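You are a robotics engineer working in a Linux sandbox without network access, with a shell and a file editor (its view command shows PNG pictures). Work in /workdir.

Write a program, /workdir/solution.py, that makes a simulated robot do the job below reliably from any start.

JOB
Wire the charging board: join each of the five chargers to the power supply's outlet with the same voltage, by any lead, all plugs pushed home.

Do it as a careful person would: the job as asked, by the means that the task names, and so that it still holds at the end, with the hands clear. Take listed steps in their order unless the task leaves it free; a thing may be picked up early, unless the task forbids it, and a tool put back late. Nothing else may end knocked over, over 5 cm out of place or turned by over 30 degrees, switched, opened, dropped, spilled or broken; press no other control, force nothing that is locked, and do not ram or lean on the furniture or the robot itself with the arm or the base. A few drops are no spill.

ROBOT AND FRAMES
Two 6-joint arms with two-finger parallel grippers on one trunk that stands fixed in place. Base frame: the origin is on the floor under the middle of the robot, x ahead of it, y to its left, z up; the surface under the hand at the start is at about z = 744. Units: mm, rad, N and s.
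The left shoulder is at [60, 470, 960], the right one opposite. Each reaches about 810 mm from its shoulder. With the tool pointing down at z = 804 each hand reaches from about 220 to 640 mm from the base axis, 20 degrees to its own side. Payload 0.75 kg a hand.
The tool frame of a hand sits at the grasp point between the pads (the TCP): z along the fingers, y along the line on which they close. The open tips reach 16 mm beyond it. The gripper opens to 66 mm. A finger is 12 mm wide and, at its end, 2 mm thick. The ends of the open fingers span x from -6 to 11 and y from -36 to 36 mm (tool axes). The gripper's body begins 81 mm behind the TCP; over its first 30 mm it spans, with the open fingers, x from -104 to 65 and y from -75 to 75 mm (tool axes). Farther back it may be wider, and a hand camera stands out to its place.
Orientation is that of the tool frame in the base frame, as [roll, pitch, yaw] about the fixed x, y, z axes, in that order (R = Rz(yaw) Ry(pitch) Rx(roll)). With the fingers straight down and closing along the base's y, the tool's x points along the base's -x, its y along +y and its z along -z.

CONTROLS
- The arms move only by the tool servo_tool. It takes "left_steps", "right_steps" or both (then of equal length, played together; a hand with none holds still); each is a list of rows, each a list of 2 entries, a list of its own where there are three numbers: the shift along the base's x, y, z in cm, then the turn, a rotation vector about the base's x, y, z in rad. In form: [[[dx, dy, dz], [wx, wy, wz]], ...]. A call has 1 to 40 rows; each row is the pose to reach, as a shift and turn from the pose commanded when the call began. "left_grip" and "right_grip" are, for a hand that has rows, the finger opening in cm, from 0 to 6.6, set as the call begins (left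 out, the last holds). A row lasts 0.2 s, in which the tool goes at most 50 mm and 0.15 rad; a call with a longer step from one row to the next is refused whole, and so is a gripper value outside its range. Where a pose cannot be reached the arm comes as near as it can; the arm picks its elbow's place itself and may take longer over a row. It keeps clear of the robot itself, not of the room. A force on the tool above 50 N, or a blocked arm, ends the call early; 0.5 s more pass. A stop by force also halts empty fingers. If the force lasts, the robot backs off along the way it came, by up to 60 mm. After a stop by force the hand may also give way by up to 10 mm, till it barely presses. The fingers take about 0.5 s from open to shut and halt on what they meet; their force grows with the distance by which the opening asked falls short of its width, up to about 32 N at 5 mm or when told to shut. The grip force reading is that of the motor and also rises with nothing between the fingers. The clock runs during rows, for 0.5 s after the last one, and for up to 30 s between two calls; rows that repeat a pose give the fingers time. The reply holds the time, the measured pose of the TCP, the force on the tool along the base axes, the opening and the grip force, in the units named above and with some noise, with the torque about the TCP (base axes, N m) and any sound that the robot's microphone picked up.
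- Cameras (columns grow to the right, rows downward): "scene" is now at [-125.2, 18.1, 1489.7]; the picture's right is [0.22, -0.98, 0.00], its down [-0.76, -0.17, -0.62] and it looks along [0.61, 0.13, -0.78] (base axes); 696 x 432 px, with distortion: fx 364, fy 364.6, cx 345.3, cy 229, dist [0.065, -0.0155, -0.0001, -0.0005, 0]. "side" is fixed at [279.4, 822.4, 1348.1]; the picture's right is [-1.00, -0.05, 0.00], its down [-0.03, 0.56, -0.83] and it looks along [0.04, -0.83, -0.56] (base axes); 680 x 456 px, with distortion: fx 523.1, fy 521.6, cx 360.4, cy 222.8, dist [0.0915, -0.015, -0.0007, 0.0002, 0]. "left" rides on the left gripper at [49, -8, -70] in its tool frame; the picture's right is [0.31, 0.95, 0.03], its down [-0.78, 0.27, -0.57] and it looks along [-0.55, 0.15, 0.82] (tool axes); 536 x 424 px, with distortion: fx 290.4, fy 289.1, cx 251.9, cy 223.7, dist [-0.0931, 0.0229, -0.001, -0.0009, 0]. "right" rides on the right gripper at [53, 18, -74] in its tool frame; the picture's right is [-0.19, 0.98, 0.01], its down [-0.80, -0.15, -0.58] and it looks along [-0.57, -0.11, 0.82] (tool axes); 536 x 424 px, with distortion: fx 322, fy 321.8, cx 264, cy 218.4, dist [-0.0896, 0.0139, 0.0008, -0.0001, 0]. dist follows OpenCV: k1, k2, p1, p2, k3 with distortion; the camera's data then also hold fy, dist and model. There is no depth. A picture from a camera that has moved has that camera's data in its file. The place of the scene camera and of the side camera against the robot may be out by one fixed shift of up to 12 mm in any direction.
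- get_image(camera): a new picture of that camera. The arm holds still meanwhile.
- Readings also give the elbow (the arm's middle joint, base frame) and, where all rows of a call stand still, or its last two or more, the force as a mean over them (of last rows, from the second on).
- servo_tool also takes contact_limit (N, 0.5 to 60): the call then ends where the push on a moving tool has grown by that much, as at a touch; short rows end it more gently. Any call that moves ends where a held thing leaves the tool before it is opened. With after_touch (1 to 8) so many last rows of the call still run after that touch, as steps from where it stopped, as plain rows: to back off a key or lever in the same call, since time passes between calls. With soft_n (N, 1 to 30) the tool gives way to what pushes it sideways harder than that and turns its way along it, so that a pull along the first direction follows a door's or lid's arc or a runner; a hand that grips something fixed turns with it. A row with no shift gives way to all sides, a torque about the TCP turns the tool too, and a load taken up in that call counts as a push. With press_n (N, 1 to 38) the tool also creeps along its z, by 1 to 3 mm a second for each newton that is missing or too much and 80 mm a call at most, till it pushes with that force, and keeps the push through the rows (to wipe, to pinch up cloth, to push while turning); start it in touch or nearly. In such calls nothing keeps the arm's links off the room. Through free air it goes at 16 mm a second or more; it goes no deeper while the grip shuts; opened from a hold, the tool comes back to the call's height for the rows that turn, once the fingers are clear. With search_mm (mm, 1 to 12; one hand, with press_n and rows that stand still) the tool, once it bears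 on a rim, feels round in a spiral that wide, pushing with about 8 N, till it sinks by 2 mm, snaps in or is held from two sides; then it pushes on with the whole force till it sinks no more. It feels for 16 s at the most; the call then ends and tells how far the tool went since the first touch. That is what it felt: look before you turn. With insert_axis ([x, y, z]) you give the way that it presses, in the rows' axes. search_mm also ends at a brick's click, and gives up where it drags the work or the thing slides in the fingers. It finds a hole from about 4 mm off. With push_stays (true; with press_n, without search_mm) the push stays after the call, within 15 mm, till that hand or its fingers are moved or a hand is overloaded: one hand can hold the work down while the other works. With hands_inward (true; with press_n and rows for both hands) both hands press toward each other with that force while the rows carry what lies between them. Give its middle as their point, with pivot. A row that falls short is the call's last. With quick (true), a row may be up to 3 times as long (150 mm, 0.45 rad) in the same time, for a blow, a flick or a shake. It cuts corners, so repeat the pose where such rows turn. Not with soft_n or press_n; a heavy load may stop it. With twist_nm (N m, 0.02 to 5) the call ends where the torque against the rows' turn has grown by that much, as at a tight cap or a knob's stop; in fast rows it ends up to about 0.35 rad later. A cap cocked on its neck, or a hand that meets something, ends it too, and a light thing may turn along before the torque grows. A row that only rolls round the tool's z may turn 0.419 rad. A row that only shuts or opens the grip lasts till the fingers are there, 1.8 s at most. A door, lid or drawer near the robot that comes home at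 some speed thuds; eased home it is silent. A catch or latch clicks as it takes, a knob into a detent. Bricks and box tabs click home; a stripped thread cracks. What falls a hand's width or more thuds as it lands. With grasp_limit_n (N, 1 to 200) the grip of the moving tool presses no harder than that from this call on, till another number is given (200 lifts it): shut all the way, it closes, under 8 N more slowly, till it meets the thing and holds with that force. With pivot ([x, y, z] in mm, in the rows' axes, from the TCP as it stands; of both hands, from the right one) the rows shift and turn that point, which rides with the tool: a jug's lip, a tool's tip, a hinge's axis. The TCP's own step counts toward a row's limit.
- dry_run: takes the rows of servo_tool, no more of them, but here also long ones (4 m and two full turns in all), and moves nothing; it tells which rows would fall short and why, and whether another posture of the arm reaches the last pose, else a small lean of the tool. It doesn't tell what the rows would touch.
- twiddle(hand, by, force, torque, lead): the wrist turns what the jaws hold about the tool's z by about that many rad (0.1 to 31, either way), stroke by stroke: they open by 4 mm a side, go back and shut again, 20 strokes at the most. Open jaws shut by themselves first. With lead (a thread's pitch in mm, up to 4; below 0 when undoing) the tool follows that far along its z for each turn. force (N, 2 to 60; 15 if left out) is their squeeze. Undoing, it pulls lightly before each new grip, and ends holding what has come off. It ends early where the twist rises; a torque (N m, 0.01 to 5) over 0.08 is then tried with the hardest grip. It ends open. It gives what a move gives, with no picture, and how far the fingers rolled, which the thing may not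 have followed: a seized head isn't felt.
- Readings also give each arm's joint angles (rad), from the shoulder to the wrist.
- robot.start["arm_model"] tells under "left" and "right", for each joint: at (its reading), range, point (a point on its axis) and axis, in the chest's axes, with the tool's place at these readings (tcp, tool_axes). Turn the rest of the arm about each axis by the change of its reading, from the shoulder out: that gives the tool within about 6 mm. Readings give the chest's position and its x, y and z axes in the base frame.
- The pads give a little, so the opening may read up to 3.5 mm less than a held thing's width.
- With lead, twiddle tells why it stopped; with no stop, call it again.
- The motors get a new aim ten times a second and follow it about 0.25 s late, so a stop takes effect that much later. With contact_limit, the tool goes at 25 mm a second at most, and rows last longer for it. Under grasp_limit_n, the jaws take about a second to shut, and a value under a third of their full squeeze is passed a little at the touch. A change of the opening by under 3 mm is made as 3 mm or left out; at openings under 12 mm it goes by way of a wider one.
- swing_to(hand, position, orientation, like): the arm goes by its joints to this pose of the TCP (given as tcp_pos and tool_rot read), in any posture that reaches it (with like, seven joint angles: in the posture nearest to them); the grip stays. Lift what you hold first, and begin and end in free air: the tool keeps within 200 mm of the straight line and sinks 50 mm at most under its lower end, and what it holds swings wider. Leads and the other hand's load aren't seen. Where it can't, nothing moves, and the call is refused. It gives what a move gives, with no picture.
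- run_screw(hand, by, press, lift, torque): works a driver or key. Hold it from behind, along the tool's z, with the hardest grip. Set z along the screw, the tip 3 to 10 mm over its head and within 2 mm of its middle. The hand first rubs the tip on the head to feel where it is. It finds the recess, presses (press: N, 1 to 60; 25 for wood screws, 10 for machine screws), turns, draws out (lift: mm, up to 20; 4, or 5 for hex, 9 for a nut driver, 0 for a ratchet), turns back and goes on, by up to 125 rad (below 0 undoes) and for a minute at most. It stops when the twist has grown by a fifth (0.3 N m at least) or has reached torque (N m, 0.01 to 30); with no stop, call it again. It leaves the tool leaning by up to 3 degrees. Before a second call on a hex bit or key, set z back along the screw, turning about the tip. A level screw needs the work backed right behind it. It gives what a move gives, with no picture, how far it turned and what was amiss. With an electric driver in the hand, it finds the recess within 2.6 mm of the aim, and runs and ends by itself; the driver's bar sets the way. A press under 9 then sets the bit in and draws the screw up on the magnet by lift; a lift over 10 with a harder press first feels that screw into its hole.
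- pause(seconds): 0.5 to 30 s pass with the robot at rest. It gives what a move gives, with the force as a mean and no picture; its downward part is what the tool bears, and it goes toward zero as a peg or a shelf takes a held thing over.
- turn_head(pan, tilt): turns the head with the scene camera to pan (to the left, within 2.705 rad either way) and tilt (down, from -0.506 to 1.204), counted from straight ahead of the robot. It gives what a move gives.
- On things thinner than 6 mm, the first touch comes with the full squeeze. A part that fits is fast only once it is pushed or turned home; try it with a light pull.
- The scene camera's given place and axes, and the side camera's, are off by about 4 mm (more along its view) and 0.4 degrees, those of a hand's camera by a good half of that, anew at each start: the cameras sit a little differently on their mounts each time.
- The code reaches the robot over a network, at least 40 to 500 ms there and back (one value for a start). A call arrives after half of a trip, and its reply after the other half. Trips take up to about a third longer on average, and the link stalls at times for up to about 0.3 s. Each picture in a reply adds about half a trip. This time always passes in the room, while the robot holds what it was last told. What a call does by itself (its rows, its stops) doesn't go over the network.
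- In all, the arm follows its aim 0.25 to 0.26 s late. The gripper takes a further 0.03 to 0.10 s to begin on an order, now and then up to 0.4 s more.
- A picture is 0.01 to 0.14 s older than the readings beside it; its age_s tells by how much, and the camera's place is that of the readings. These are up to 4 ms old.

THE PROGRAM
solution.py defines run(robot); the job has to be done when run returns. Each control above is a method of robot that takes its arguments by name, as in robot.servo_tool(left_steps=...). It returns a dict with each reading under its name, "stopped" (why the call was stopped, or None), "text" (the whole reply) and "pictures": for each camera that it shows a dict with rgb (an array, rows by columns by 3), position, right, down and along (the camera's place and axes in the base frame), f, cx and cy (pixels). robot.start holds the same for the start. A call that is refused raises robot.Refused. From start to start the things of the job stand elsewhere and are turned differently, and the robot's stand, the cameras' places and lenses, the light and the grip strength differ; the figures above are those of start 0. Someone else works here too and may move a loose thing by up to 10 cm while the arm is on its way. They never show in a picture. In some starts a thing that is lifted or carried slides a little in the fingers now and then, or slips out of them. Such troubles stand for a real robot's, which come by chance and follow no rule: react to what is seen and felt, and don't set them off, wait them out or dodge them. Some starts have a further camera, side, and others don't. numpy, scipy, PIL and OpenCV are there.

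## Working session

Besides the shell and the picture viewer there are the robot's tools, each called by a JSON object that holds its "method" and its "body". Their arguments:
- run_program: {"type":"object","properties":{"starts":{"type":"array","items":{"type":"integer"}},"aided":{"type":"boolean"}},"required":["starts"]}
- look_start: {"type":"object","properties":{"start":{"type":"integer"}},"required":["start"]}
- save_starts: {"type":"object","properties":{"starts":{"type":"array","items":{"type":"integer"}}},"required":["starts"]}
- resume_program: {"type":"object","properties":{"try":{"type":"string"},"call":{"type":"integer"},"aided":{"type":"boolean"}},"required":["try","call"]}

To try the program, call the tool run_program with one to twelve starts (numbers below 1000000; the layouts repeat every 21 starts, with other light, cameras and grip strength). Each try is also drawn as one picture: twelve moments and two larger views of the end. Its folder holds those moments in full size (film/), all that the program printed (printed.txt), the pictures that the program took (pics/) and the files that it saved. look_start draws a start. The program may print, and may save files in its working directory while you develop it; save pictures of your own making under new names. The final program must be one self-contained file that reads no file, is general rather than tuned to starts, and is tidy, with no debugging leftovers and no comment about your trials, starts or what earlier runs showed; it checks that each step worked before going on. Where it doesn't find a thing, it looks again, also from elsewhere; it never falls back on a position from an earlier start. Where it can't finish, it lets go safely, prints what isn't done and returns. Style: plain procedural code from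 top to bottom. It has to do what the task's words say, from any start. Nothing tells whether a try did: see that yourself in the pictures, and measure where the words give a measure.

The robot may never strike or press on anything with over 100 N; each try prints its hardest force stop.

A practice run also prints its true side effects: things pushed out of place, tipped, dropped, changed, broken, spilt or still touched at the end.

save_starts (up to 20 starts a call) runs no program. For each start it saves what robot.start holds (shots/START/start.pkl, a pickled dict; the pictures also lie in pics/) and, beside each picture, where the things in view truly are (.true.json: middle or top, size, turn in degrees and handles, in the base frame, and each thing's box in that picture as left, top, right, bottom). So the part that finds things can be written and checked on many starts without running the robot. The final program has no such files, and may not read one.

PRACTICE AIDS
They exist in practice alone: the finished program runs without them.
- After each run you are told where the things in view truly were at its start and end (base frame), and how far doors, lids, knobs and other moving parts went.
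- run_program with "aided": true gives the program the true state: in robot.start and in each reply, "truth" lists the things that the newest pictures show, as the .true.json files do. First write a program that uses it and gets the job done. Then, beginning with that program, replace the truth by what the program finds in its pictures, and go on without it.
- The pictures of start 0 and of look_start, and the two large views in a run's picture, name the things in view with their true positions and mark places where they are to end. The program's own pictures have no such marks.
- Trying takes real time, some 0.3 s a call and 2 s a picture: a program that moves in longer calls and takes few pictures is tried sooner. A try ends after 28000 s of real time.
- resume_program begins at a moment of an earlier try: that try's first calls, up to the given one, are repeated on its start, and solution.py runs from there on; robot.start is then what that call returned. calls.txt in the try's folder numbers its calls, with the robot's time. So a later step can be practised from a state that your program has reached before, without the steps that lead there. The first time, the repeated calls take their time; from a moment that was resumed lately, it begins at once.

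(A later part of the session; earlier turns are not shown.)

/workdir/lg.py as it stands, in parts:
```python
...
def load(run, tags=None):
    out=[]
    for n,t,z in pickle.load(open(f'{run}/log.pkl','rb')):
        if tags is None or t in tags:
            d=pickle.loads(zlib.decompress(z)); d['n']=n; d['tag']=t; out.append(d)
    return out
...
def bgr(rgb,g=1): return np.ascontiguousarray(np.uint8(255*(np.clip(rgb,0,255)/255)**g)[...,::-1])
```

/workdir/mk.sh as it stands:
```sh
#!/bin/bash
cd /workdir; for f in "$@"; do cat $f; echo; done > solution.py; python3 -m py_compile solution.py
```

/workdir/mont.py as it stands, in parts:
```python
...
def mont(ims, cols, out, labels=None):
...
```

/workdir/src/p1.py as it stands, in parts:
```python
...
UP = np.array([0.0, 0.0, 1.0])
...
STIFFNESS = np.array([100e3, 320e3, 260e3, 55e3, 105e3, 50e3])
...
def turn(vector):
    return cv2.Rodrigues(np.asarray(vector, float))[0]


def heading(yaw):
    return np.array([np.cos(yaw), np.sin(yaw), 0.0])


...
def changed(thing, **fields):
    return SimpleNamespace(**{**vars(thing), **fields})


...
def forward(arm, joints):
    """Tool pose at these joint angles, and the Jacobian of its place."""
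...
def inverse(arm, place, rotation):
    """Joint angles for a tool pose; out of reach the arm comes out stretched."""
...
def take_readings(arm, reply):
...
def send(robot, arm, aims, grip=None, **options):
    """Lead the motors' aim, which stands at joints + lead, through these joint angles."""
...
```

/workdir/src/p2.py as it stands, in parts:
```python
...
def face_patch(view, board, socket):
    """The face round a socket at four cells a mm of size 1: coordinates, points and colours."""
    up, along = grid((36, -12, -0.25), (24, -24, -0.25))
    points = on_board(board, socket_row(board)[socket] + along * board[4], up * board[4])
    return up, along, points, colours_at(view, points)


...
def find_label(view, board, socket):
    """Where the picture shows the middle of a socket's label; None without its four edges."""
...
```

```bash
cd /workdir && cat src/p2.py; cat h8.py ev.py lg.py ld.py mont.py
```

```text
# ---------------------------------------------------------------- the board

# The board's make at size 1: six boxes in a row, of which the third is the supply. It only
# guides the search. The board's pose, the boxes' size and places, and the labels are measured.
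BOX_PLACES = np.array([252, 161, 0, -151, -226.6, -302.4])
BOX_HALF_WIDTHS = [28, 28, 94, 28, 28, 28]
BOX_COLOURS = np.array([[1, 0.78, 0.12], [0.48, 0.65, 0.38], [0.33, 0.36, 0.4], [1.2, 1.2, 1.15],
                        [0.18, 0.38, 0.7], [0.9, 0.22, 0.2]])
WOOD_COLOUR = [0.85, 0.65, 0.42]
BOX_OF_SOCKET = np.array([0, 1, 2, 2, 2, 2, 2, 3, 4, 5])
SOCKET_IN_BOX = 37.4 * np.array([0, 0, 2, 1, 0, -1, -2, 0, 0, 0])
CHARGERS, OUTLETS = [0, 1, 7, 8, 9], [2, 3, 4, 5, 6]
SOCKET_HEIGHT, LABEL_RISE, ROUGH_TABLE = 35.0, 19.6, 742.0

# A board is x, y, z and yaw of the supply's middle outlet, the size, and each box's shift.
BOARD_SPREAD = np.array([15, 12, 8, 0.02, 0.04] + [1.0] * 6)


def on_board(board, along, up=0.0, out=0.0):
    along, up, out = (v[..., None] for v in np.broadcast_arrays(along, up, out))
    return board[:3] + along * heading(board[3] + np.pi / 2) + up * UP - out * heading(board[3])


def board_coordinates(board, points):
    offset = points - board[:3]
    return offset @ heading(board[3] + np.pi / 2), offset @ UP, -offset @ heading(board[3])


def socket_row(board):
    return (BOX_PLACES + board[5:])[BOX_OF_SOCKET] + SOCKET_IN_BOX * board[4]


def scene_view(robot):
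    return camera_from(robot.get_image(camera="scene")["pictures"]["scene"])


def spot_board(camera, height):
    """Find the board in a scene picture, given its sockets' height; None if it isn't seen."""
    x, y = grid((200, 800, 4.0), (-700, 700, 4.0))
    above = colours_at(camera, np.stack([x, y, x * 0 + height + 20], -1))
    table = np.median(above[(x > 280) & (x < 420) & (abs(y) < 200)], 0) + 1
    hue, saturation, value = cv2.split(cv2.cvtColor(above / table, cv2.COLOR_RGB2HSV))
    blobs = {}
    for box, middle, width, least in ((0, 48, 14, 0.5), (1, 105, 40, 0.18), (4, 214, 22, 0.4),
                                      (5, 2, 16, 0.45)):
        match = (abs((hue - middle + 180) % 360 - 180) < width) & (saturation > least)
        blobs[box] = np.sqrt(abs(cv2.blur(np.float32(match & (value > 0.3)), (14, 24))))
    yaws = np.radians(np.arange(-25, 26))
    votes = np.array([sum(ndimage.shift(blob, -heading(yaw + np.pi / 2)[:2] * BOX_PLACES[box] / 4,
                                        order=0) for box, blob in blobs.items()) for yaw in yaws])
    k, row, column = np.unravel_index(votes.argmax(), votes.shape)

    def board_at(v):
        return np.r_[v[0], v[1], height, v[2], 1.03, np.zeros(6)]

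    up, along = grid((32, -34, -1.5), (300, -350, -1.5))
    front = np.zeros(up.shape + (3,), np.float32) + np.float32(WOOD_COLOUR)
    for place, half, colour in zip(BOX_PLACES, BOX_HALF_WIDTHS, BOX_COLOURS):
        front[(abs(along - place) < half * 1.03) & (up > -18.5)] = colour
    for place in socket_row(board_at(np.zeros(3))):
        front[(abs(along - place) < 16.5) & (abs(up - 20) < 8.5)] = 1.0
    front = cv2.GaussianBlur(front, (0, 0), 1.3)
    front = unit((front - front.mean((0, 1))).ravel())

    def likeness(v):
        seen = colours_at(camera, on_board(board_at(v), along, up)) / table
        seen = (seen - seen.mean((0, 1))).ravel()
        return seen @ front / (np.linalg.norm(seen) + 1e-6)

    rough = max((np.array([x[row, column] + back, y[row, column], yaws[k] + skew])
                 for back in range(-70, 1, 5) for skew in (-0.03, 0, 0.03)), key=likeness)
    best, score = climb(likeness, rough, np.array([4, 4, 0.015]))
    return board_at(best) if score > 0.5 else None


def find_board(robot):
    """Look for the board with the head, and leave the head turned to the work."""
    for pan, tilt in ((0, 0.95), (0.35, 0.85), (-0.35, 0.85), (0, 0.7)):
        robot.turn_head(pan=pan, tilt=tilt)
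        board = spot_board(scene_view(robot), ROUGH_TABLE + SOCKET_HEIGHT)
        if board is not None:
            return board
    return None


def hole_contrast(grey, pitch):
    """How much darker a socket-sized disc is than its ring: on average, and on the worst side."""
    down, right = grid(*[(-5, 5.01, pitch)] * 2)
    radius, angle = np.hypot(down, right), np.arctan2(down, right)
    disc = np.clip((2.7 - radius) / pitch + 0.5, 0, 1) * (0.3 + radius / 2.7)
    ring = np.exp(-((radius - 3.45) / 0.35) ** 2)
    arcs = [ring * (np.cos(angle - k * np.pi / 3) > 0.8) for k in range(6)]
    steps = [cv2.filter2D(np.log(grey + 12), -1, arc / arc.sum() - disc / disc.sum())
             for arc in arcs]
    return np.mean(steps, 0), np.min(steps, 0)


def rough_marks(view, board, doubt):
    """Spot holes with writing over them, and tell by their spacing which sockets they are."""
    up, along = grid((90, -70, -0.5), (330, -380, -0.5))
    points = on_board(board, along, up)
    grey = colours_at(view, points).mean(2)
    paper = cv2.morphologyEx(grey, cv2.MORPH_CLOSE, np.ones((11, 11)))
    ink = (paper - grey) / (paper + 40)
    writing = 2 * (cv2.blur(ink, (45, 23)) - cv2.blur(ink, (45, 47)))
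    writing = np.roll(cv2.dilate(writing, np.ones((9, 1))), 40, 0)
    mean, worst = hole_contrast(grey, 0.5)
    score = np.clip(writing / 0.15, 0, 1) * np.tanh(np.maximum(worst, 0) / 0.1)
    score *= np.linalg.norm(points - view.place, axis=-1) < 340
    tops = (score * mean == ndimage.maximum_filter(score * mean, 45)) & (score > 0.15)
    spots, weights = along[tops] + 1j * up[tops], np.sqrt(score[tops])
    row, best, marks = socket_row(board), 1.5, []
    for a, b in itertools.permutations(range(len(spots)), 2):
        for first, second in itertools.combinations(range(len(row)), 2):
            stretch = (spots[a] - spots[b]) / (row[first] - row[second])
            if abs(stretch - 1) > 0.25:
                continue
            misses = abs((spots[a] + stretch * (row - row[first]))[:, None] - spots)
            fits = weights * np.maximum(1 - (misses / 7) ** 2, 0)
            total = (fits.max(1).sum() - abs(stretch - 1) ** 2 / 0.06
                     - abs(spots[a] + spots[b] - row[first] - row[second]) ** 2 / (4 * doubt) ** 2)
            if total > best:
                best = total
                marks = [(k, 0, project(view, points[tops][fits[k].argmax()]))
                         for k in range(len(row)) if fits[k].max() > 0.25]
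    return marks


def face_patch(view, board, socket):
    """The face round a socket at four cells a mm of size 1: coordinates, points and colours."""
    up, along = grid((36, -12, -0.25), (24, -24, -0.25))
    points = on_board(board, socket_row(board)[socket] + along * board[4], up * board[4])
    return up, along, points, colours_at(view, points)


def find_hole(view, board, socket, doubt):
    """Where the picture shows a socket's hole on the face; None if it doesn't."""
    up, along, points, colours = face_patch(view, board, socket)
    mean, worst = hole_contrast(colours.mean(2), 0.25)
    likely = (np.hypot(up, along) < doubt) & (worst > 0.04) & (worst > 0.4 * mean)
    if not likely.any():
        return None
    i, j = np.unravel_index((mean * likely).argmax(), mean.shape)
    down, right = peak(mean[i - 1:i + 2, j]) - 1, peak(mean[i, j - 1:j + 2]) - 1
    if np.isnan(down + right):
        return None
    return (points[i, j] + down * (points[1, 0] - points[0, 0])
            + right * (points[0, 1] - points[0, 0]))


def find_label(view, board, socket):
    """Where the picture shows the middle of a socket's label; None without its four edges."""
    up, along, _, colours = face_patch(view, board, socket)
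    up = up - LABEL_RISE
    white = cv2.GaussianBlur(colours.min(2), (0, 0), 1.5)
    white /= np.percentile(white[(abs(up) < 8) & (abs(along) < 15)], 90) + 10
    middle = []
    for image, across, beside, half, span in ((white.T, along[0], up[:, 0], 16, 4.5),
                                              (white, up[:, 0], along[0], 8.5, 11)):
        slope = np.median(np.gradient(image, axis=0)[:, abs(beside) < span], axis=1)
        edges = []
        for side in (1, -1):
            near = abs(across - side * half) < 2.5
            if (side * slope[near]).max() < 0.02:
                return None
            edges.append(across[near][0] - 0.25 * peak(side * slope[near]))
        if not abs(edges[0] - edges[1] - 2 * half) < 1.3:
            return None
        middle.append(np.mean(edges) * board[4])
    return on_board(board, socket_row(board)[socket] + middle[0], LABEL_RISE * board[4] + middle[1])


def exact_marks(view, board):
    """Pixels of the holes (kind 0) and labels (kind 1) that lie close to where they should."""
    marks, free = [], cv2.erode(finger_mask(view), np.ones((11, 11)), borderValue=0)
    for socket, place in enumerate(on_board(board, socket_row(board))):
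        sight = place - view.place
        if np.linalg.norm(sight) > 320 or unit(sight) @ heading(board[3]) < 0.45:
            continue
        found = find_hole(view, board, socket, 3.5), find_label(view, board, socket)
        for kind, point in enumerate(found):
            if point is not None and sample(free, project(view, point[None, None]))[0, 0] > 0.9:
                marks.append((socket, kind, project(view, point)))
    return marks


def mark_misses(view, board, error):
    sockets, kinds, pixels = (np.array(column) for column in zip(*view.marks))
    points = on_board(board, socket_row(board)[sockets], LABEL_RISE * board[4] * kinds, -0.2 * kinds)
    return (project(placed(view, error), points) - pixels).ravel()


def adjust(job):
    """Fit the board and both arms' errors to all the marks that the hand cameras have seen."""
    size, each = len(BOARD_SPREAD), len(ARM_SPREAD)
    spread = np.r_[BOARD_SPREAD, ARM_SPREAD, ARM_SPREAD]
    prior = np.r_[job.first_board, np.zeros(2 * each)]
    state = np.concatenate([job.board] + [arm.error for arm in job.arms])
    for sweep in range(4):
        normal, slope = np.eye(len(state)), (state - prior) / spread
        for view in (view for view in job.views if view.marks):
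            used = np.r_[:size, np.arange(each) + size + each * (view.arm is job.arms[1])]
            trials = state[used] + np.vstack([0 * used, np.diag(spread[used]) * 1e-3])
            misses = np.array([mark_misses(view, v[:size], v[size:]) for v in trials])
            miss, jacobian = misses[0], (misses[1:] - misses[0]).T / 1e-3
            shake = jacobian[:, size:size + 6] / ARM_SPREAD[:6] * 0.0012
            noise = np.full(len(miss), view.noise ** 2)
            weight = np.linalg.inv(np.diag(noise) + shake @ shake.T)
            if sweep > 1:
                weight = np.linalg.inv(np.diag(noise + (noise * (weight @ miss)) ** 2)
                                       + shake @ shake.T)
            normal[np.ix_(used, used)] += jacobian.T @ weight @ jacobian
            slope[used] += jacobian.T @ weight @ miss
        state = state - spread * np.linalg.solve(normal, slope)
    job.board, job.arms[0].error, job.arms[1].error = np.split(state, [size, size + each])


def survey_pose(job, arm, along, distance):
    """A pose that shows this part of the row past the fingertips, unlike the earlier ones."""
    target = on_board(job.board, along, 12.0)
    earlier = [view.joints for view in job.views if view.arm is arm]
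    best, pose = -np.inf, None
    for yaw, lean, roll in itertools.product((-0.45, -0.2, 0, 0.25), (0.5, 0.65, 0.8),
                                             (-0.55, -0.3, 0, 0.25)):
        rotation = hand_rotation(job.board[3] + yaw * arm.side, lean, roll * arm.side)
        place = target - rotation @ (np.array([-0.27, 0, 0.96]) * distance + arm.mount[0])
        if ease(arm, place, rotation) < 0.1 or place[2] < job.board[2] + 65:
            continue
        joints = joints_for(arm, place, rotation)
        novelty = min((np.linalg.norm((joints - q) * [2, 1, 1, 1, 2, 1]) for q in earlier), default=0)
        merit = novelty - 1.2 * abs(yaw) - 0.8 * abs(roll) + lean
        if merit > best:
            best, pose = merit, (place, rotation)
    return pose


def survey(robot, job, arm, stations):
    """Look along the board with one hand, to measure both the board and that arm's errors."""
    for along, distance in stations:
        pose = survey_pose(job, arm, along, distance)
        if pose is None:
            continue
        if arm.parked:
            move(robot, arm, pose[0] + 50 * UP, pose[1], grip=66, step=36)
        move(robot, arm, *pose, grip=66)
        view = hand_view(robot, arm)
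        known = sum(len(other.marks) for other in job.views if other.arm is arm)
        view.marks, view.noise = rough_marks(view, job.board, 10 if known > 12 else 22), 1.0
        job.views.append(view)
        adjust(job)
        view.marks, view.noise = exact_marks(placed(view), job.board), 0.15
        adjust(job)
    park(robot, arm)


def label_picture(job, socket):
    """The writing on a socket's label, from the picture that shows all of it largest."""
    up, along = grid((7.5, -7.6, -0.25), (14.5, -14.6, -0.25))
    size = job.board[4]
    points = on_board(job.board, socket_row(job.board)[socket] + along * size, (LABEL_RISE + up) * size)
    best, writing = 200, None
    for view in job.views:
        pixels = project(placed(view), points)
        area = cv2.contourArea(np.float32([pixels[0, 0], pixels[0, -1], pixels[-1, -1], pixels[-1, 0]]))
        if len(view.marks) > 2 and area > best and sample(finger_mask(view), pixels).min() > 0.5:
            best, writing = area, cv2.GaussianBlur(sample(view.rgb, pixels).mean(2), (0, 0), 2)
    return writing


def pair_sockets(labels):
    """Pair each charger with the outlet whose label shows the same voltage."""
    likeness = np.array([[cv2.matchTemplate(labels[charger], labels[outlet][4:-4, 5:-5],
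                                            cv2.TM_CCOEFF_NORMED).max()
                          for outlet in OUTLETS] for charger in CHARGERS])
    return [(CHARGERS[a], OUTLETS[b]) for a, b in zip(*optimize.linear_sum_assignment(-likeness))
            if likeness[a, b] > 0.8]


def measure_board(robot, job):
    """Survey the board from both hands until every label is read; tells whether that worked."""
    left, right = job.arms
    for shift in (0, 25, -25):
        job.views, job.board = [], job.first_board
        for arm in job.arms:
            arm.error, arm.mount = np.zeros(len(ARM_SPREAD)), arm.told_mount
        for arm, places in ((left, (110, 60, 215, 190, 120, 40, 0, -60, -150)),
                            (right, (-110, -60, -255, -215, -130, -40, 0, 60, 140))):
            distances = (220, 195, 170, 185, 160, 170, 160, 175, 175)
            survey(robot, job, arm, zip(np.add(places, shift), distances))
            views = [view for view in job.views if view.arm is arm]
            if views:
                find_mount(arm, views)
                adjust(job)
        for view in job.views:
            view.marks = exact_marks(placed(view), job.board)
        adjust(job)
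        labels = [label_picture(job, socket) for socket in range(len(BOX_OF_SOCKET))]
        good = [sum(len(view.marks) > 3 for view in job.views if view.arm is arm) for arm in job.arms]
        if min(good) >= 3 and all(label is not None for label in labels):
            job.pairs = pair_sockets(labels)
            if len(job.pairs) == len(CHARGERS):
                return True
    return False


from ld import *
run=sys.argv[1]; a,b=int(sys.argv[2]),int(sys.argv[3]); ims=[];lab=[]
for d in load(run):
    if a<=d['n']<=b and d['tag'] not in ('moves','cal'):
        for v in d.get('views',[d.get('view')]):
            im=bgr(v.rgb,.75)
            if d['tag']=='scene': im=cv2.resize(im[60:272,214:482],None,fx=2,fy=2,interpolation=cv2.INTER_CUBIC)
            ims.append(cv2.resize(im,None,fx=.75,fy=.75,interpolation=cv2.INTER_AREA)); lab.append(f"{d['n']} {d['tag']}")
mont(ims,4,'v/m.png',lab)
from ld import *
import re
def judge(P):
    P=sorted(P,key=lambda p:-p[1][1]); X=np.array([p[1] for p in P])
    if len(P)!=10: return f'{len(P)} plugs'
    sl=np.median([(a[0]-b[0])/(a[1]-b[1]+1e-6) for a,b in itertools.combinations(X,2) if abs(a[1]-b[1])>150]); r=X[:,0]-sl*X[:,1]; r-=np.median(r)
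    ok=all(P[a][0]==P[b][0] for a,b in ((0,4),(1,6),(7,2),(8,3),(9,5)))
    return f"pairs {ok} out {-r.min():.1f} z-range {np.ptp(X[:,2]):.0f} " + ('OK' if ok and r.min()>-1.3 and np.ptp(X[:,2])<4 else 'BAD')
if __name__=='__main__':
  for run in sys.argv[1:]:
    T=load(run,['scene'])[-1]['truth']; print('==',run,end=' ')
    if T:
        T=T if isinstance(T,list) else T['things']; print(judge([(t['name'].split()[0],t['centre']) for t in T if 'barrel' in t['name']]),end=' ')
    txt=re.sub(r' +',' ',open(run+'/notes.txt').read()).replace('[ ','[').replace(' ]',']'); txt=re.sub(r' \d+s\]',']',txt)
    blocks=re.split(r'\n(?=\[\d+\] (?:---- PLUG|seat|sweep))',txt)
    print('steps',txt.count('---- PLUG'),'gaps',[float(g) for g in re.findall(r'seat .* \[\S+ (\S+)\] \S+\n',txt)],'forces',''.join(f' {int(x)}' for x in re.findall(r'push (\d+) [^\n]*\n[^\n]*SEATED',txt)))
    for b in blocks[1:]:
        L=b.split('\n')
        if 'SEATED' in b and 'FAILED' not in b and 'stopped' not in b: continue
        if ' seat ' in L[0] and 'closed' not in b and 'stopped' not in b: continue
        out=[]
        for k,l in enumerate(L):
            if ' push ' in l and k+1<len(L) and (' push ' in L[k+1] or 'snap' in L[k+1]): continue
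            if ' down ' in l or re.search(r'fit 0.[6-9].*pitch -?0.0',l) or 'cpu' in l: continue
            l=l.replace('REPLY servo_tool ','').replace('stopped in row','stop').replace('---- ','')
            out.append((l if k==0 else re.sub(r'^\[\d+\] ','',l))[:90])
        print(' ',' | '.join(out))
import pickle, zlib, sys, numpy as np, cv2, glob
from mont import mont
np.set_printoptions(precision=2, suppress=True, linewidth=200)
def load(run, tags=None):
    out=[]
    for n,t,z in pickle.load(open(f'{run}/log.pkl','rb')):
        if tags is None or t in tags:
            d=pickle.loads(zlib.decompress(z)); d['n']=n; d['tag']=t; out.append(d)
    return out
def truth_plugs(T):
    T = T if isinstance(T, list) else T['things']
    out = {}
    for t in T:
        if t['name'].endswith('lead'):
            c = t['name'].split()[0]; K = np.array(t['corners'])
            for p in T:
                if p['name'] == c + ' barrel plug':
                    m = np.array(p['centre']); k = K[np.linalg.norm(K - m, axis=1).argmin()]
                    out.setdefault(c, []).append((m, (m - k)/np.linalg.norm(m-k)))
    for c in out: out[c].sort(key=lambda v: -v[0][1])
    return out
def bgr(rgb,g=1): return np.ascontiguousarray(np.uint8(255*(np.clip(rgb,0,255)/255)**g)[...,::-1])
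import os
for _f in ('p1','p2','p3','p4'):
    if os.path.exists(f'/workdir/src/{_f}.py'): exec(compile(open(f'/workdir/src/{_f}.py').read(),f'src/{_f}.py','exec'))
from lg import *
def note(*a): print(*[f'{x:.2f}' if isinstance(x,(float,np.floating)) else x for x in a])
def keep(*a,**k): pass
import cv2, numpy as np, sys
def mont(ims, cols, out, labels=None):
    h=max(i.shape[0] for i in ims); w=max(i.shape[1] for i in ims)
    rows=(len(ims)+cols-1)//cols
    M=np.zeros((rows*h,cols*w,3),np.uint8)
    for k,i in enumerate(ims):
        if i.ndim==2: i=cv2.cvtColor(i,cv2.COLOR_GRAY2BGR)
        i=i.copy()
        if labels: cv2.putText(i,str(labels[k]),(4,14),0,0.5,(0,255,255),1)
        M[k//cols*h:k//cols*h+i.shape[0],k%cols*w:k%cols*w+i.shape[1]]=i
    cv2.imwrite(out,M)
if __name__=='__main__':
    cols=int(sys.argv[1]); s=float(sys.argv[2]); fs=sys.argv[3:]
    mont([cv2.resize(cv2.imread(f),None,fx=s,fy=s,interpolation=cv2.INTER_AREA if s<1 else cv2.INTER_CUBIC) for f in fs],cols,'v/m.png',[f.split('/')[-1][:-4] for f in fs])
def plot(x,y,c=None,sz=(290,220),xl=None,yl=None):
    x=np.asarray(x,float);y=np.asarray(y,float); im=np.full((sz[1],sz[0],3),255,np.uint8)
    xl=xl or (x.min(),x.max()); yl=yl or (y.min(),y.max())
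    X=lambda v:int(10+(v-xl[0])/(xl[1]-xl[0]+1e-12)*(sz[0]-20)); Y=lambda v:int(sz[1]-16-(v-yl[0])/(yl[1]-yl[0]+1e-12)*(sz[1]-26))
    cv2.line(im,(X(0),0),(X(0),sz[1]),(200,200,200)); cv2.line(im,(0,Y(0)),(sz[0],Y(0)),(200,200,200))
    pal=[(200,0,0),(0,0,220),(0,160,0),(0,140,220),(120,120,120)]
    for k,(a,b) in enumerate(zip(x,y)): cv2.circle(im,(X(a),Y(b)),2,pal[0 if c is None else int(c[k])],-1)
    cv2.putText(im,f'x {xl[0]:.3g}..{xl[1]:.3g} y {yl[0]:.3g}..{yl[1]:.3g}',(3,sz[1]-3),0,.38,(0,0,0)); im[:,-1]=0; im[-1]=0
    return im
```

```bash
cd /workdir && python3 ev.py runs/016_start5 2>&1 | cut -c1-200 | head -120
```

```text
== runs/016_start5 pairs True out 1.2 z-range 0 OK steps 30 gaps [3.0, 1.5, 2.0, 0.5, 0.5, 1.5, 1.5, 3.5, 3.5, 3.5] forces  24 24 16 24 20 24 28 20 20 20
  [86] PLUG yellow to 4 [-138.01 -30.46 95.35] yaw -1.40 score 0.87 | hold left direct False behind 54 room [6. 12.] lean 0.40 roll 0.00 flip 0 merit 0.00 | closed 1.50 [-46.23 -0. 30.17] hover 1.14 l
  [148] PLUG white to 8 [-346.27 -30.46 21.61] yaw -1.05 score 0.95 | hold right direct False behind 30 room [12. 12.] lean 0.40 roll 0.15 flip 0 merit -0.24 | closed 2.60 [-23.79 0. 24.] hover 0.99 l
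  [176] PLUG white to 8 [-320.3 -30.46 86.98] yaw -1.92 score 1.23 | hold right direct True behind 1 room [12. 2.5] lean 0.40 roll 0.00 flip 0 merit -0.25 | closed 14.60 [4.28 0. 10.44] hover -0.26 la
  [199] PLUG blue to 8 [-158.43 -30.46 160.24] yaw -2.27 score 1.11 | hold right direct False behind 1 room [12. 12.] lean 0.28 roll 0.00 flip 3.14 merit -0.43 | closed 10.40 [4.76 0. 12.98] hover 0.9
  [375] PLUG white to 1 [83.43 -30.46 161.46] yaw 2.09 score 0.95 | hold left direct True behind 1 room [4. 12.] lean 0.40 roll 0.30 flip 0 merit -0.49 | closed 10.50 [3.68 -0. 18.66] hover 6.12 later
  [443] PLUG white to 6 [9.88 -30.46 136.04] yaw -1.22 score 0.45 | fit 0.09 moved [3.78 -11.52 -0.66] dyaw -0.02 pitch -0.00
  [453] PLUG white to 6 [94. -30.46 132.] yaw -2.27 score 0.53 | fit 0.17 moved [-6.53 2.16 -0.79] dyaw 0.18 pitch -0.01
  [463] PLUG white to 6 [43.08 -30.46 144.14] yaw 1.92 score 0.46 | fit 0.25 moved [-3.99 13.6 -0.09] dyaw -0.00 pitch 0.00
  [547] PLUG white to 6 [-189.17 -30.46 105.51] yaw -1.22 score 0.42 | fit 0.51 moved [-5.89 0.72 1.21] dyaw -0.16 pitch -0.01 | hold left direct False behind 78 room [9. 12.] lean 0.40 roll 0.00 flip
  [576] PLUG white to 6 [-184.08 -30.46 80.73] yaw -0.87 score 0.98 | hold left direct True behind -1.50 room [12. 9.5] lean 0.55 roll 0.00 flip 0 merit -0.67 | closed 10.40 [7.34 -0. 7.86] hover 1.78
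  [685] seat 0 yellow 0 0 [0. 3.] 0.92 | closed 10.40 [2.06 0. 10.46] hover 28.33 lateral 0.29 | push 34 [0.53 -0.71 -8.12] 10.40 [-37.4 -1.1 8.2]
  [704] seat 2 red 1 [0.08 -0.67 -0.15] [0. 2.] 0.95 | closed 10.40 [-0.69 -0. 9.62] hover 26.47 lateral -0.20 | push 34 [0.99 -0.57 -9.96] 10.40 [-42. 6.4 6.8]
  [732] seat 7 red 0 0 [-1.5 3.5] 0.89 | closed 14.60 [2.51 0. 13.1] hover 30.96 lateral 0.63
  [748] seat 8 blue 0 0 [-1. 3.5] 0.88 | closed 10.50 [2.75 0. 10.77] hover 28.86 lateral 0.24 | push 34 [-1.73 -0.44 -7.73] 10.40 [-36.1 -8.6 6.]
  [764] seat 9 black 0 0 [-1. 3.5] 0.83 | closed 10.50 [0.48 0. 11.99] hover 29.08 lateral 0.20 | push 34 [-1.35 -0.37 -7.67] 10.40 [-40.7 -11. 8.1]
  [782] PLUG red to 7 [-154.05 -30.46 28.78] yaw 0.35 score 0.49 | fit 0.27 moved [82.99 9.98 -122.5] dyaw -0.36 pitch -0.00
  [792] PLUG red to 7 [-139.84 -30.46 113.69] yaw 2.44 score 0.46 | fit 0.21 moved [-4.43 0.32 3.69] dyaw 2.73 pitch 0.01
  [803] PLUG red to 7 [31.01 -30.46 127.46] yaw -2.09 score 0.49 | fit 0.24 moved [-11.4 15.22 0.03] dyaw -2.61 pitch 0.01
  [813] sweep
  [830] PLUG red to 7 [-346.49 -30.46 176.87] yaw -0.35 score 1.18 | fit 0.71 moved [-15.18 -9.63 32.2] dyaw -0.96 pitch -0.11 | hold right direct False behind 30 room [5.5 5.5] lean 0.40 roll 0.00 fl
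  [849] sweep
  [866] PLUG red to 7 [-352.68 -30.46 175.6] yaw -0.17 score 1.30 | fit 0.45 moved [-9.42 7.43 6.27] dyaw 0.35 pitch 0.03 | hold right direct False behind 38 room [5.5 12.] lean 0.40 roll -0.45 flip 0
  [886] sweep
  [903] PLUG red to 7 [-154.05 -30.46 28.78] yaw 0.35 score 0.49 | fit 0.27 moved [86.22 10.78 -151.75] dyaw -0.25 pitch 0.04
  [913] sweep
  [930] PLUG red to 7 [-139.84 -30.46 113.69] yaw 2.44 score 0.47 | fit 0.25 moved [-7.67 7.51 3.16] dyaw -0.73 pitch -0.01
  [940] sweep
  [957] PLUG red to 7 [-13.23 -30.46 137.39] yaw -1.57 score 0.78 | fit 0.21 moved [-10.3 4.6 0.15] dyaw 0.25 pitch 0.00
  [968] sweep
  [985] PLUG red to 7 [31.01 -30.46 127.46] yaw -2.09 score 0.48 | fit 0.22 moved [-12.49 16.41 -0.94] dyaw -2.76 pitch 0.00
  [996] sweep
  [1013] PLUG red to 7 [-154.05 -30.46 28.78] yaw 0.35 score 0.49 | fit 0.27 moved [81.55 8.53 -119.45] dyaw -0.36 pitch 0.00 | 
```

```bash
cd /workdir && python3 h8.py runs/016_start5 829 850; grep -E '^\[(8[2-8][0-9]) ' runs/016_start5/notes.txt | cut -c1-160
```

```text
[830 1435s] ---- PLUG red to 7 [-346.49  -30.46  176.87] yaw -0.35 score 1.18
[837 1443s] fit 0.71 moved [-15.18  -9.63  32.2 ] dyaw -0.96 pitch -0.11
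[837 1443s] hold right direct False behind 30 room [5.5 5.5] lean 0.40 roll 0.00 flip 0 merit -0.33
[842 1453s] down [ 0.8  -0.41  2.19] [-7.3 -5.5 10.8]
[844 1455s] closed 0.00 [-33.33  -0.    -7.07] hover 0.76 lateral -1.68
[849 1462s] sweep
[866 1486s] ---- PLUG red to 7 [-352.68  -30.46  175.6 ] yaw -0.17 score 1.30
[873 1494s] fit 0.45 moved [-9.42  7.43  6.27] dyaw 0.35 pitch 0.03
[873 1494s] hold right direct False behind 38 room [ 5.5 12. ] lean 0.40 roll -0.45 flip 0 merit -1.07
[879 1506s] down [ 2.26 -0.39  4.72] [-9.8 -1.2 21.7]
[881 1508s] closed 0.00 [-32.64  -0.    25.05] hover 1.13 lateral -1.51
[886 1514s] sweep
```

View /workdir/v/m.png

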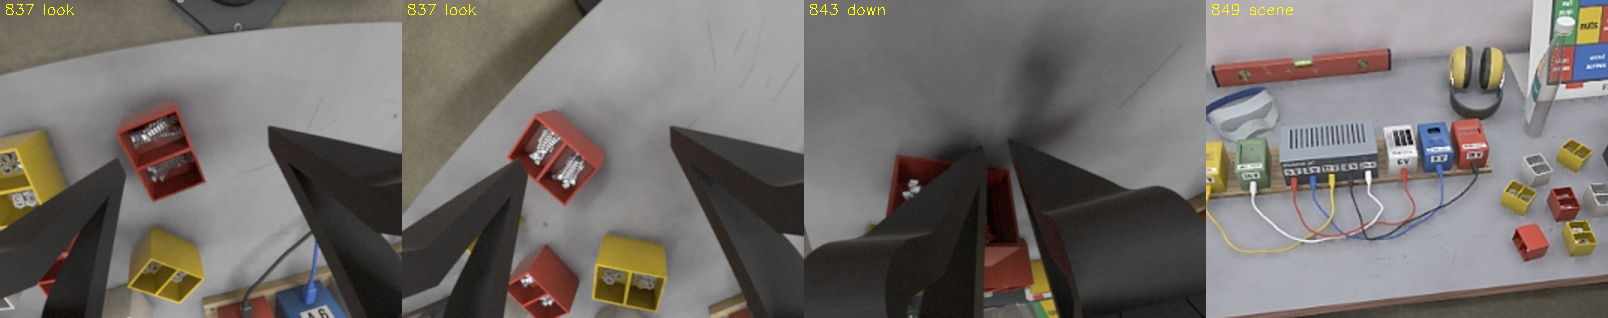

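```bash
cd /workdir && grep -h -A1 'stopped' runs/01[3-6]_*/notes.txt | cut -c1-170 | head -50; cat > j1.py <<'E'
from ld import *
for run in sorted(glob.glob('runs/01[56]_*')):
    if not os.path.exists(run+'/log.pkl'): continue
    M=load(run,['moves'])[0]['moves']
    for k,m in enumerate(M):
        if m['stopped'] and 'block' in str(m['stopped']):
            print(run,m['n'],m['stopped'][:300])
            for p in M[k-7:k+2]: print('   ',p['n'],p['rows'][-1,0]*10,np.array(p['tcp_pos']),np.array(p['ft_force']))
E
python3 j1.py | head -60
```

```text
[367 695s] REPLY servo_tool ['stopped in row 4 (right hand): the force on the tool passed its limit at 50 N (the readings are']
[372 708s] REPLY servo_tool ['stopped in row 4 (right hand): the arm was blocked; the commanded pose is now the measured one']
[374 714s] ---- PLUG black to 7 [-164.88  -29.52  182.28] yaw -1.75 score 0.83
--
[421 697s] REPLY servo_tool ['stopped in row 4 (left hand): the arm was blocked; the commanded pose is now the measured one']
[421 697s] push 34 [-0.03  0.37 -9.57] 10.70 [-4.3  6.6 -1.3]
--
[607 1093s] REPLY servo_tool ['stopped in row 4 (left hand): the arm was blocked; the commanded pose is now the measured one']
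[607 1093s] push 28 [ 0.79  2.03 -4.77] 10.40 [ 2.5 -4.5  4. ]
--
[624 1118s] REPLY servo_tool ['stopped in row 4 (left hand): the arm was blocked; the commanded pose is now the measured one']
[624 1118s] push 28 [ 1.07  1.88 -4.93] 10.40 [ 3.2 -4.4  3.6]
--
[488 947s] REPLY servo_tool ['heard: snap', 'stopped in row 4 (left hand): the arm was blocked; the commanded pose is now the measured one']
[488 947s] push 28 [  0.41  -0.63 -10.67] 10.30 [ 3.5 -4.5  3.3]
runs/015_start13 372 stopped in row 4 (right hand): the arm was blocked; the commanded pose is now the measured one
    364 [-2.81 31.82  8.3 ] [385.  -81.7 772.1] [ -6.3 -10.7   2.5]
    365 [  0.55   6.37 103.46] [385.6 -76.3 859.5] [ 0.  -1.5 -4.1]
    367 [-41.62 -67.54   3.78] [ 380.5 -119.7  868.4] [ 5.1  2.8 -6.2]
    368 [-41.08 -21.75 -90.6 ] [ 366.1 -131.1  795.9] [26.6 24.1  3.5]
    369 [-22.6   -8.75 -28.73] [ 361.2 -132.6  777.3] [33.7 27.   6.9]
    370 [0. 0. 0.] [ 351.8 -134.4  770.6] [29.5 25.8  4.9]
    371 [ 3.56 23.06 55.91] [ 347.  -128.7  807.7] [20.2 14.4 -4.3]
    372 [-0.38 -2.09 93.94] [ 363.1 -121.4  874.6] [10.9  6.6 -5.9]
    373 [ -41.67 -396.67  144.3 ] [ 311.  -516.2 1022.3] [4.2 0.1 0.7]
runs/016_start10 421 stopped in row 4 (left hand): the arm was blocked; the commanded pose is now the measured one
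    413 [ -5.64   6.71 -86.26] [500.9  77.6 801.7] [ 1.8 -1.2  2.8]
    414 [ 4.68 -8.7  -3.71] [503.9  72.  793. ] [-5.9  6.2  2.6]
    415 [ -0.47   0.81 -15.88] [504.1  70.9 780.4] [-0.8  1.4  2.5]
    417 [0. 0. 0.] [504.3  72.  779.6] [-5.4  8.9  3.7]
    418 [29.94 25.62  7.12] [505.2  72.3 779.9] [-11.3   0.4   3.4]
    419 [17.84 15.26  5.06] [505.4  72.5 779.9] [-21.8   4.6   4.8]
    420 [16.6  15.9   5.16] [505.6  72.4 779.8] [-33.9   8.8   4.7]
    421 [12.08 12.39  3.93] [505.2  72.6 780.1] [-4.3  6.6 -1.3]
    422 [ 7.91  7.31 -3.52] [505.3  72.6 780. ] [-9.   4.5  2.7]
runs/016_start5 607 stopped in row 4 (left hand): the arm was blocked; the commanded pose is now the measured one
    599 [4.23 1.5  0.1 ] [521.9  33.9 781.5] [-7.6  7.4  1.6]
    601 [13.41  9.16  2.29] [524.6  34.5 782.1] [-12.8   7.9   5.4]
    602 [10.01  8.9   2.28] [527.   35.7 783.4] [-15.5   6.2   5.6]
    603 [11.89 10.64  4.15] [527.8  36.  783.4] [-15.6   5.1   2.9]
    604 [10.22  9.5   2.34] [528.3  36.2 783.4] [-24.2  10.7   5.1]
    605 [9.72 9.68 2.35] [528.9  36.2 783.2] [-24.8   6.6   3.6]
    606 [9.61 9.93 2.37] [529.4  36.4 783.1] [-31.2  11.7   5.9]
    607 [ 9.32 10.14  2.39] [529.   35.4 783.8] [ 2.5 -4.5  4. ]
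    608 [ 8.9   8.89 -3.97] [528.9  35.7 783.9] [-8.4  7.2  3.4]
runs/016_start5 624 stopped in row 4 (left hand): the arm was blocked; the commanded pose is now the measured one
    616 [4.75 0.63 0.1 ] [522.   33.8 783.7] [-7.3  7.1  1.4]
    618 [13.3   9.11  2.35] [525.5  35.3 783.5] [-12.1   9.3   2.6]
    619 [11.05  9.08  2.29] [527.   35.8 783.4] [-14.2   7.8   2.4]
    620 [10.79 10.88  1.85] [527.5  35.9 783.3] [-15.5   4.7   3.5]
    621 [9.9  9.44 2.33] [528.3  36.  783.3] [-16.    1.5   2.8]
    622 [10.    9.73  2.36] [528.4  36.2 783.2] [-25.4   9.6   3. ]
    623 [9.13 9.81 2.35] [528.8  36.4 783.2] [-28.9   8.5   3.8]
    624 [ 9.23 10.1   2.38] [529.1  35.7 783.6] [ 3.2 -4.4  3.6]
    625 [ 8.89  8.89 -3.97] [529.2  35.9 783.6] [-8.3  5.8  5.8]
runs/016_start8 488 stopped in row 4 (left hand): the arm was blocked; the commanded pose is now the measured one
    480 [3.54 1.71 0.96] [506.3  46.7 788. ] [-3.6  4.8  1.7]
    482 [14.56  8.57  2.36] [512.7  49.1 788.6] [-9.8  7.   0.5]
    483 [11.96 10.05  2.71] [513.3  48.  787.6] [-8.8  1.6 -1. ]
    484 [10.19  7.34  1.41] [514.5  48.1 787.7] [-16.5   6.7  -0.6]
    485 [10.44  8.91  2.38] [515.5  48.5 787.8] [-16.2   2.8   0.2]
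    486 [10.13  9.14  2.4 ] [516.6  48.6 787.7] [-21.3   3.9   1.5]
    487 [10.01  9.41  2.43] [517.9  48.8 787.7] [-25.    5.8   0.8]
    488 [10.09  9.74  2.47] [520.7  48.7 787.6] [ 3.5 -4.5  3.3]
    489 [ 8.67  8.31 -3.81] [520.7  48.8 787.7] [-6.3  2.2  1.7]
```

```bash
cd /workdir && cat > j1.py <<'E'
from ld import *
rows=[]
for run in sorted(glob.glob('runs/01[2-6]_*')):
    if not os.path.exists(run+'/log.pkl'): continue
    L=load(run,['moves'])
    if not L: continue
    M=L[0]['moves']; S=L[0]['start']
    for h,side in (('left',1),('right',-1)):
        arm=SimpleNamespace(side=side,shoulder=np.array(S['arm_model'][h]['point'][1],float)+S['chest position'])
        p=np.array(S[h+'_tcp_pos'],float); R=Rotation.from_euler('xyz',S[h+'_tool_rot']).as_matrix(); prev=None
        for m in M:
            if m['h']!=h: continue
            p=p+m['rows'][-1,0]*10; R=turn(m['rows'][-1,1])@R
            mm=prev if m['stopped'] and prev else m
            mp=np.array(mm['tcp_pos']); mR=Rotation.from_euler('xyz',mm['tool_rot']).as_matrix()
            if len(m['rows'])==4:
                rows.append((np.linalg.norm(p-mp),Rotation.from_matrix(R@mR.T).magnitude(),inverse(arm,p,R)-inverse(arm,mp,mR),bool(m['stopped']),run[5:],m['n'],h,np.linalg.norm(np.array(m['tcp_pos'])-prev['tcp_pos']) if prev else 0))
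            if m['stopped']:
                p=np.array(m['tcp_pos']); R=Rotation.from_euler('xyz',m['tool_rot']).as_matrix()
            prev=m
rows.sort(key=lambda r:-r[0])
np.set_printoptions(precision=3)
for r in rows[:32]: print(f'{r[0]:.0f} {r[1]:.3f}',r[2],r[3],*r[4:7],f'{r[7]:.1f}')
E
python3 j1.py
```

```text
102 0.133 [-0.153 -0.012 -0.025 -0.043 -0.036 -0.008] True 016_start5 607 left 1.3
100 0.146 [-0.144  0.016 -0.077 -0.073 -0.001  0.   ] True 016_start10 421 left 0.5
97 0.131 [-0.143  0.001 -0.027 -0.055 -0.015  0.004] True 016_start5 624 left 0.9
96 0.139 [-0.135  0.022 -0.092 -0.051  0.014 -0.004] True 016_start8 488 left 2.8
95 0.062 [ 0.035 -0.15  -0.04   0.035  0.24  -0.037] True 015_start13 372 right 69.2
92 0.147 [-0.126 -0.012 -0.053 -0.039 -0.036  0.001] False 016_start8 531 right 0.4
89 0.116 [-0.132 -0.012 -0.019 -0.036 -0.035 -0.006] False 016_start5 606 left 0.5
86 0.125 [-0.12   0.012 -0.072 -0.028  0.013  0.005] False 016_start8 192 left 2.3
85 0.112 [-0.116  0.002 -0.057  0.002  0.008 -0.021] False 016_start5 506 left 2.8
84 0.113 [-0.123  0.001 -0.023 -0.047 -0.014  0.006] False 016_start5 623 left 0.4
83 0.122 [-0.118  0.018 -0.072 -0.059  0.004  0.001] False 016_start10 420 left 0.2
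82 0.121 [-0.114  0.019 -0.081 -0.045  0.014  0.   ] False 016_start8 487 left 1.3
80 0.116 [-0.112  0.013 -0.07  -0.043  0.016 -0.002] False 015_start3 117 left 3.8
79 0.113 [-0.117 -0.002 -0.046 -0.031 -0.007 -0.007] False 015_start4 260 left 2.2
78 0.132 [-0.101 -0.003 -0.062 -0.061 -0.031  0.012] False 016_start5 758 right 0.1
77 0.109 [-0.113 -0.002 -0.048 -0.029 -0.009 -0.011] False 016_start5 369 left 2.3
76 0.100 [-0.111 -0.006 -0.043  0.014  0.005 -0.033] False 016_start14 287 right 2.9
76 0.121 [-0.105 -0.008 -0.051 -0.03  -0.022 -0.001] False 016_start8 530 right 0.2
75 0.100 [-0.113 -0.012 -0.013 -0.032 -0.036 -0.002] False 016_start5 605 left 0.6
74 0.110 [-0.105  0.013 -0.069 -0.05   0.008 -0.003] False 015_start3 188 left 2.5
73 0.107 [-0.102  0.015 -0.071 -0.025  0.012  0.003] False 016_start8 191 left 0.7
73 0.112 [-0.109  0.003 -0.057 -0.052 -0.     0.003] False 016_start2 396 right 3.3
73 0.082 [-0.009 -0.377  0.623  0.03  -0.291  0.103] True 015_start13 367 right 44.6
73 0.111 [-0.098  0.005 -0.064 -0.044 -0.001  0.   ] False 015_start3 367 right 3.5
73 0.115 [-0.117  0.007 -0.048 -0.073 -0.037  0.016] False 016_start5 715 left 0.3
71 0.096 [-0.104  0.004 -0.023 -0.039 -0.009  0.004] False 016_start5 622 left 0.2
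70 0.104 [-0.104 -0.006 -0.047 -0.034  0.003 -0.005] False 015_start4 114 left 3.0
70 0.105 [-0.094  0.003 -0.066 -0.032  0.024  0.017] False 016_start10 400 left 4.2
70 0.104 [-0.097  0.014 -0.067 -0.039  0.009  0.001] False 015_start3 116 left 0.7
70 0.114 [-0.089  0.01  -0.07  -0.041 -0.005  0.025] False 015_start4 336 right 2.0
70 0.094 [-0.095  0.005 -0.056  0.004  0.009 -0.018] False 016_start5 505 left 1.6
70 0.102 [-0.103 -0.002 -0.052 -0.037 -0.001 -0.005] False 016_start5 142 left 2.4
```

```bash
cd /workdir && head -3 runs/016_start10/notes.txt | cut -c1-200; sed -n '415,424p' runs/016_start10/calls.txt | cut -c1-150; ls runs | tail -8; ls src; grep -n 'SEATED\|PLUG' runs/016_start8/notes.txt | head -12 | cut -c1-120; head -1 runs/016_start8/notes.txt | cut -c1-120
```

```text
[45 84s] board [531.16 -86.26 772.08   0.06   1.07] shift [3.12 0.05 0.  ] [11, 4, 4, 6, 10, 11, 11, 7, 10, 9, 5, 5, 7, 11, 9, 10, 10]
[46 84s] ---- PLUG blue to 0 [255.23 -31.62  47.17] yaw 1.57 score 1.18
[55 116s] fit 0.88 moved [-2.8   2.74 -0.33] dyaw 0.04 pitch -0.00
415 689.8 s servo_tool
416 689.8 s get_image
417 691.2 s servo_tool
418 692.6 s servo_tool
419 694.1 s servo_tool
420 695.5 s servo_tool
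421 696.7 s servo_tool
422 698.1 s servo_tool
423 699.5 s servo_tool
424 701.0 s servo_tool
015_start3
015_start4
016_start10
016_start12
016_start14
016_start2
016_start5
016_start8
dev.py
devt.py
p1.py
p2.py
p3.py
p4.py
x1.py
2:[48 101s] ---- PLUG yellow to 0 [193.97 -30.16  51.03] yaw 1.57 score 1.00
16:[88 171s] SEATED 0
17:[91 175s] ---- PLUG yellow to 4 [-107.31  -30.16   54.58] yaw -1.22 score 1.00
29:[124 233s] SEATED 4
30:[127 238s] ---- PLUG blue to 8 [-153.79  -30.16  109.74] yaw -1.40 score 1.07
42:[159 297s] SEATED 8
43:[162 301s] ---- PLUG blue to 3 [132.21 -30.16 113.83] yaw 1.40 score 1.11
56:[195 360s] SEATED 3
57:[198 365s] ---- PLUG white to 9 [-300.25  -30.16  151.3 ] yaw -1.40 score 0.89
71:[234 426s] SEATED 9
72:[237 430s] ---- PLUG white to 5 [ 52.64 -30.16 198.63] yaw 1.75 score 0.85
78:[265 487s] ---- PLUG white to 5 [-25.76 -30.16  84.2 ] yaw 0.87 score 0.95
[47 101s] board [546.29 -20.29 776.45   0.1    1.02] shift [-1.24 12.9   0.  ] [11, 4, 5, 6, 5, 12, 12, 6, 4, 11, 10, 5,
```

```bash
cd /workdir && cat > src/x2.py <<'E'
def run(robot):
    np.set_printoptions(precision=1, suppress=True)
    arm = SimpleNamespace(name='left', side=1, shoulder=np.array([60., 470, 960]), error=np.zeros(18), lead=np.zeros(6))
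    take_readings(arm, robot.start)
    inward = heading(0.06)
    j0 = arm.joints.copy()
    def aim(F): return j0 + F * inward @ forward(arm, j0)[2] / STIFFNESS
    for prof in ([8,16,24,30,30,30], [30,34,34,34,24,14,8], [16,26,38,38,38,26,16,8], [16,26,38,38,38,38,38,38,38,38,26,16,8], [16,26,38,46,46,46,36,26,16,8],[16,26,38,46,52,56,56,56,46,36,26,16,8]):
        r = send(robot, arm, [aim(F) for F in prof])
        print(prof, arm.stopped, arm.force, r['left_tcp_pos'], arm.opening, r['clock'])
E
./mk.sh src/p1.py src/x2.py
```

```text
(no output)
```

{"method": "resume_program", "body": {"try": "016_start10", "call": 417}}

```text
start 10: the program ran to its end; ended at 700 s after 6 calls; force stops 0; side effects: dc black lead a is still touched; picture: runs/017_start10/film.png
truly, at the start (base frame, mm): black lead middle [296.0, -168.0, 734.0]; black barrel plug middle [296.0, 50.0, 737.0], turned 135.0 degrees; black barrel plug middle [310.0, -375.0, 737.0], turned -103.0 degrees; red lead middle [317.0, -33.0, 735.0]; red barrel plug middle [309.0, 186.0, 737.0], turned -1.0 degrees; red barrel plug middle [340.0, -245.0, 737.0], turned -64.0 degrees; white lead middle [332.0, -83.0, 737.0]; white barrel plug middle [385.0, 112.0, 737.0], turned 30.0 degrees; white barrel plug middle [404.0, -275.0, 737.0], turned 171.0 degrees; blue lead middle [455.0, -50.0, 737.0]; blue barrel plug middle [466.0, 167.0, 737.0], turned 30.0 degrees; blue barrel plug middle [512.0, -234.0, 737.0], turned -108.0 degrees; yellow lead middle [440.0, -151.0, 735.0]; yellow barrel plug middle [453.0, 67.0, 737.0], turned 125.0 degrees; yellow barrel plug middle [473.0, -364.0, 737.0], turned -168.0 degrees; insert box middle [473.0, -443.0, 752.0], turned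 -69.0 degrees
truly, at the end (base frame, mm): black lead middle [411.0, -47.0, 749.0]; black barrel plug middle [506.0, 73.0, 767.0], turned -72.0 degrees; black barrel plug middle [520.0, -167.0, 768.0], turned -7.0 degrees; red lead middle [415.0, -129.0, 750.0]; red barrel plug middle [511.0, -7.0, 767.0], turned 93.0 degrees; red barrel plug middle [524.0, -237.0, 767.0], turned -176.0 degrees; white lead middle [429.0, -260.0, 747.0]; white barrel plug middle [518.0, -127.0, 767.0], turned 95.0 degrees; white barrel plug middle [532.0, -386.0, 767.0], turned 97.0 degrees; blue lead middle [412.0, 27.0, 750.0]; blue barrel plug middle [501.0, 162.0, 767.0], turned -165.0 degrees; blue barrel plug middle [515.0, -87.0, 767.0], turned 132.0 degrees; yellow lead middle [425.0, -184.0, 748.0]; yellow barrel plug middle [513.0, -47.0, 767.0], turned 23.0 degrees; yellow barrel plug middle [528.0, -312.0, 767.0], turned 95.0 degrees; safety goggles middle [764.0, 88.0, 768.0], turned -153.0 degrees
[8, 16, 24, 30, 30, 30] None [-23.9  -1.3   2. ] [505.2, 72.0, 779.6] 10.7 693.0
[30, 34, 34, 34, 24, 14, 8] stopped in row 4 (left hand): the arm was blocked; the commanded pose is now the measured one [-5.3  5.4 -0.5] [504.9, 72.4, 779.8] 10.7 694.4
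[16, 26, 38, 38, 38, 26, 16, 8] stopped in row 5 (left hand): the arm was blocked; the commanded pose is now the measured one [-4.6  5.5  0. ] [505.2, 72.4, 780.1] 10.7 695.9
[16, 26, 38, 38, 38, 38, 38, 38, 38, 38, 26, 16, 8] stopped in row 5 (left hand): the arm was blocked; the commanded pose is now the measured one [-4.5  5.9  0. ] [505.2, 72.4, 780.1] 10.7 697.4
[16, 26, 38, 46, 46, 46, 36, 26, 16, 8] stopped in row 5 (left hand): the arm was blocked; the commanded pose is now the measured one [-1.1  0.8  3.1] [505.4, 72.4, 780.3] 10.7 698.9
[16, 26, 38, 46, 52, 56, 56, 56, 46, 36, 26, 16, 8] stopped in row 5 (left hand): the arm was blocked; the commanded pose is now the measured one [-2.8  2.7  1.4] [505.4, 72.4, 780.4] 10.7 700.5
```

```bash
cd /workdir && cat i2.py; cat > j2.py <<'E'
from ld import *
ims=[];lab=[]
for run in sys.argv[1:]:
    for d in load('runs/'+run,['check'])[:10]:
        up,along,_,c=face_patch(d['view'],d['board'],d['socket'])
        f=[du for du in (0,2.5,-2.5,5,-5) if find_label(changed(d['view'],place=d['view'].place+du*UP),d['board'],d['socket']) is not None]
        ims.append(cv2.resize(bgr(c),None,fx=.75,fy=.75)); lab.append(str(f))
mont(ims,10,'v/m.png',lab)
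E
python3 j2.py 016_start5 016_start8 016_start14 016_start12
```

```text
from ld import *
for run in sys.argv[1:]:
  for d in load('runs/'+run,['check']): seat_gap(d['board'],d['view'],d['socket'],d['lead'])
```

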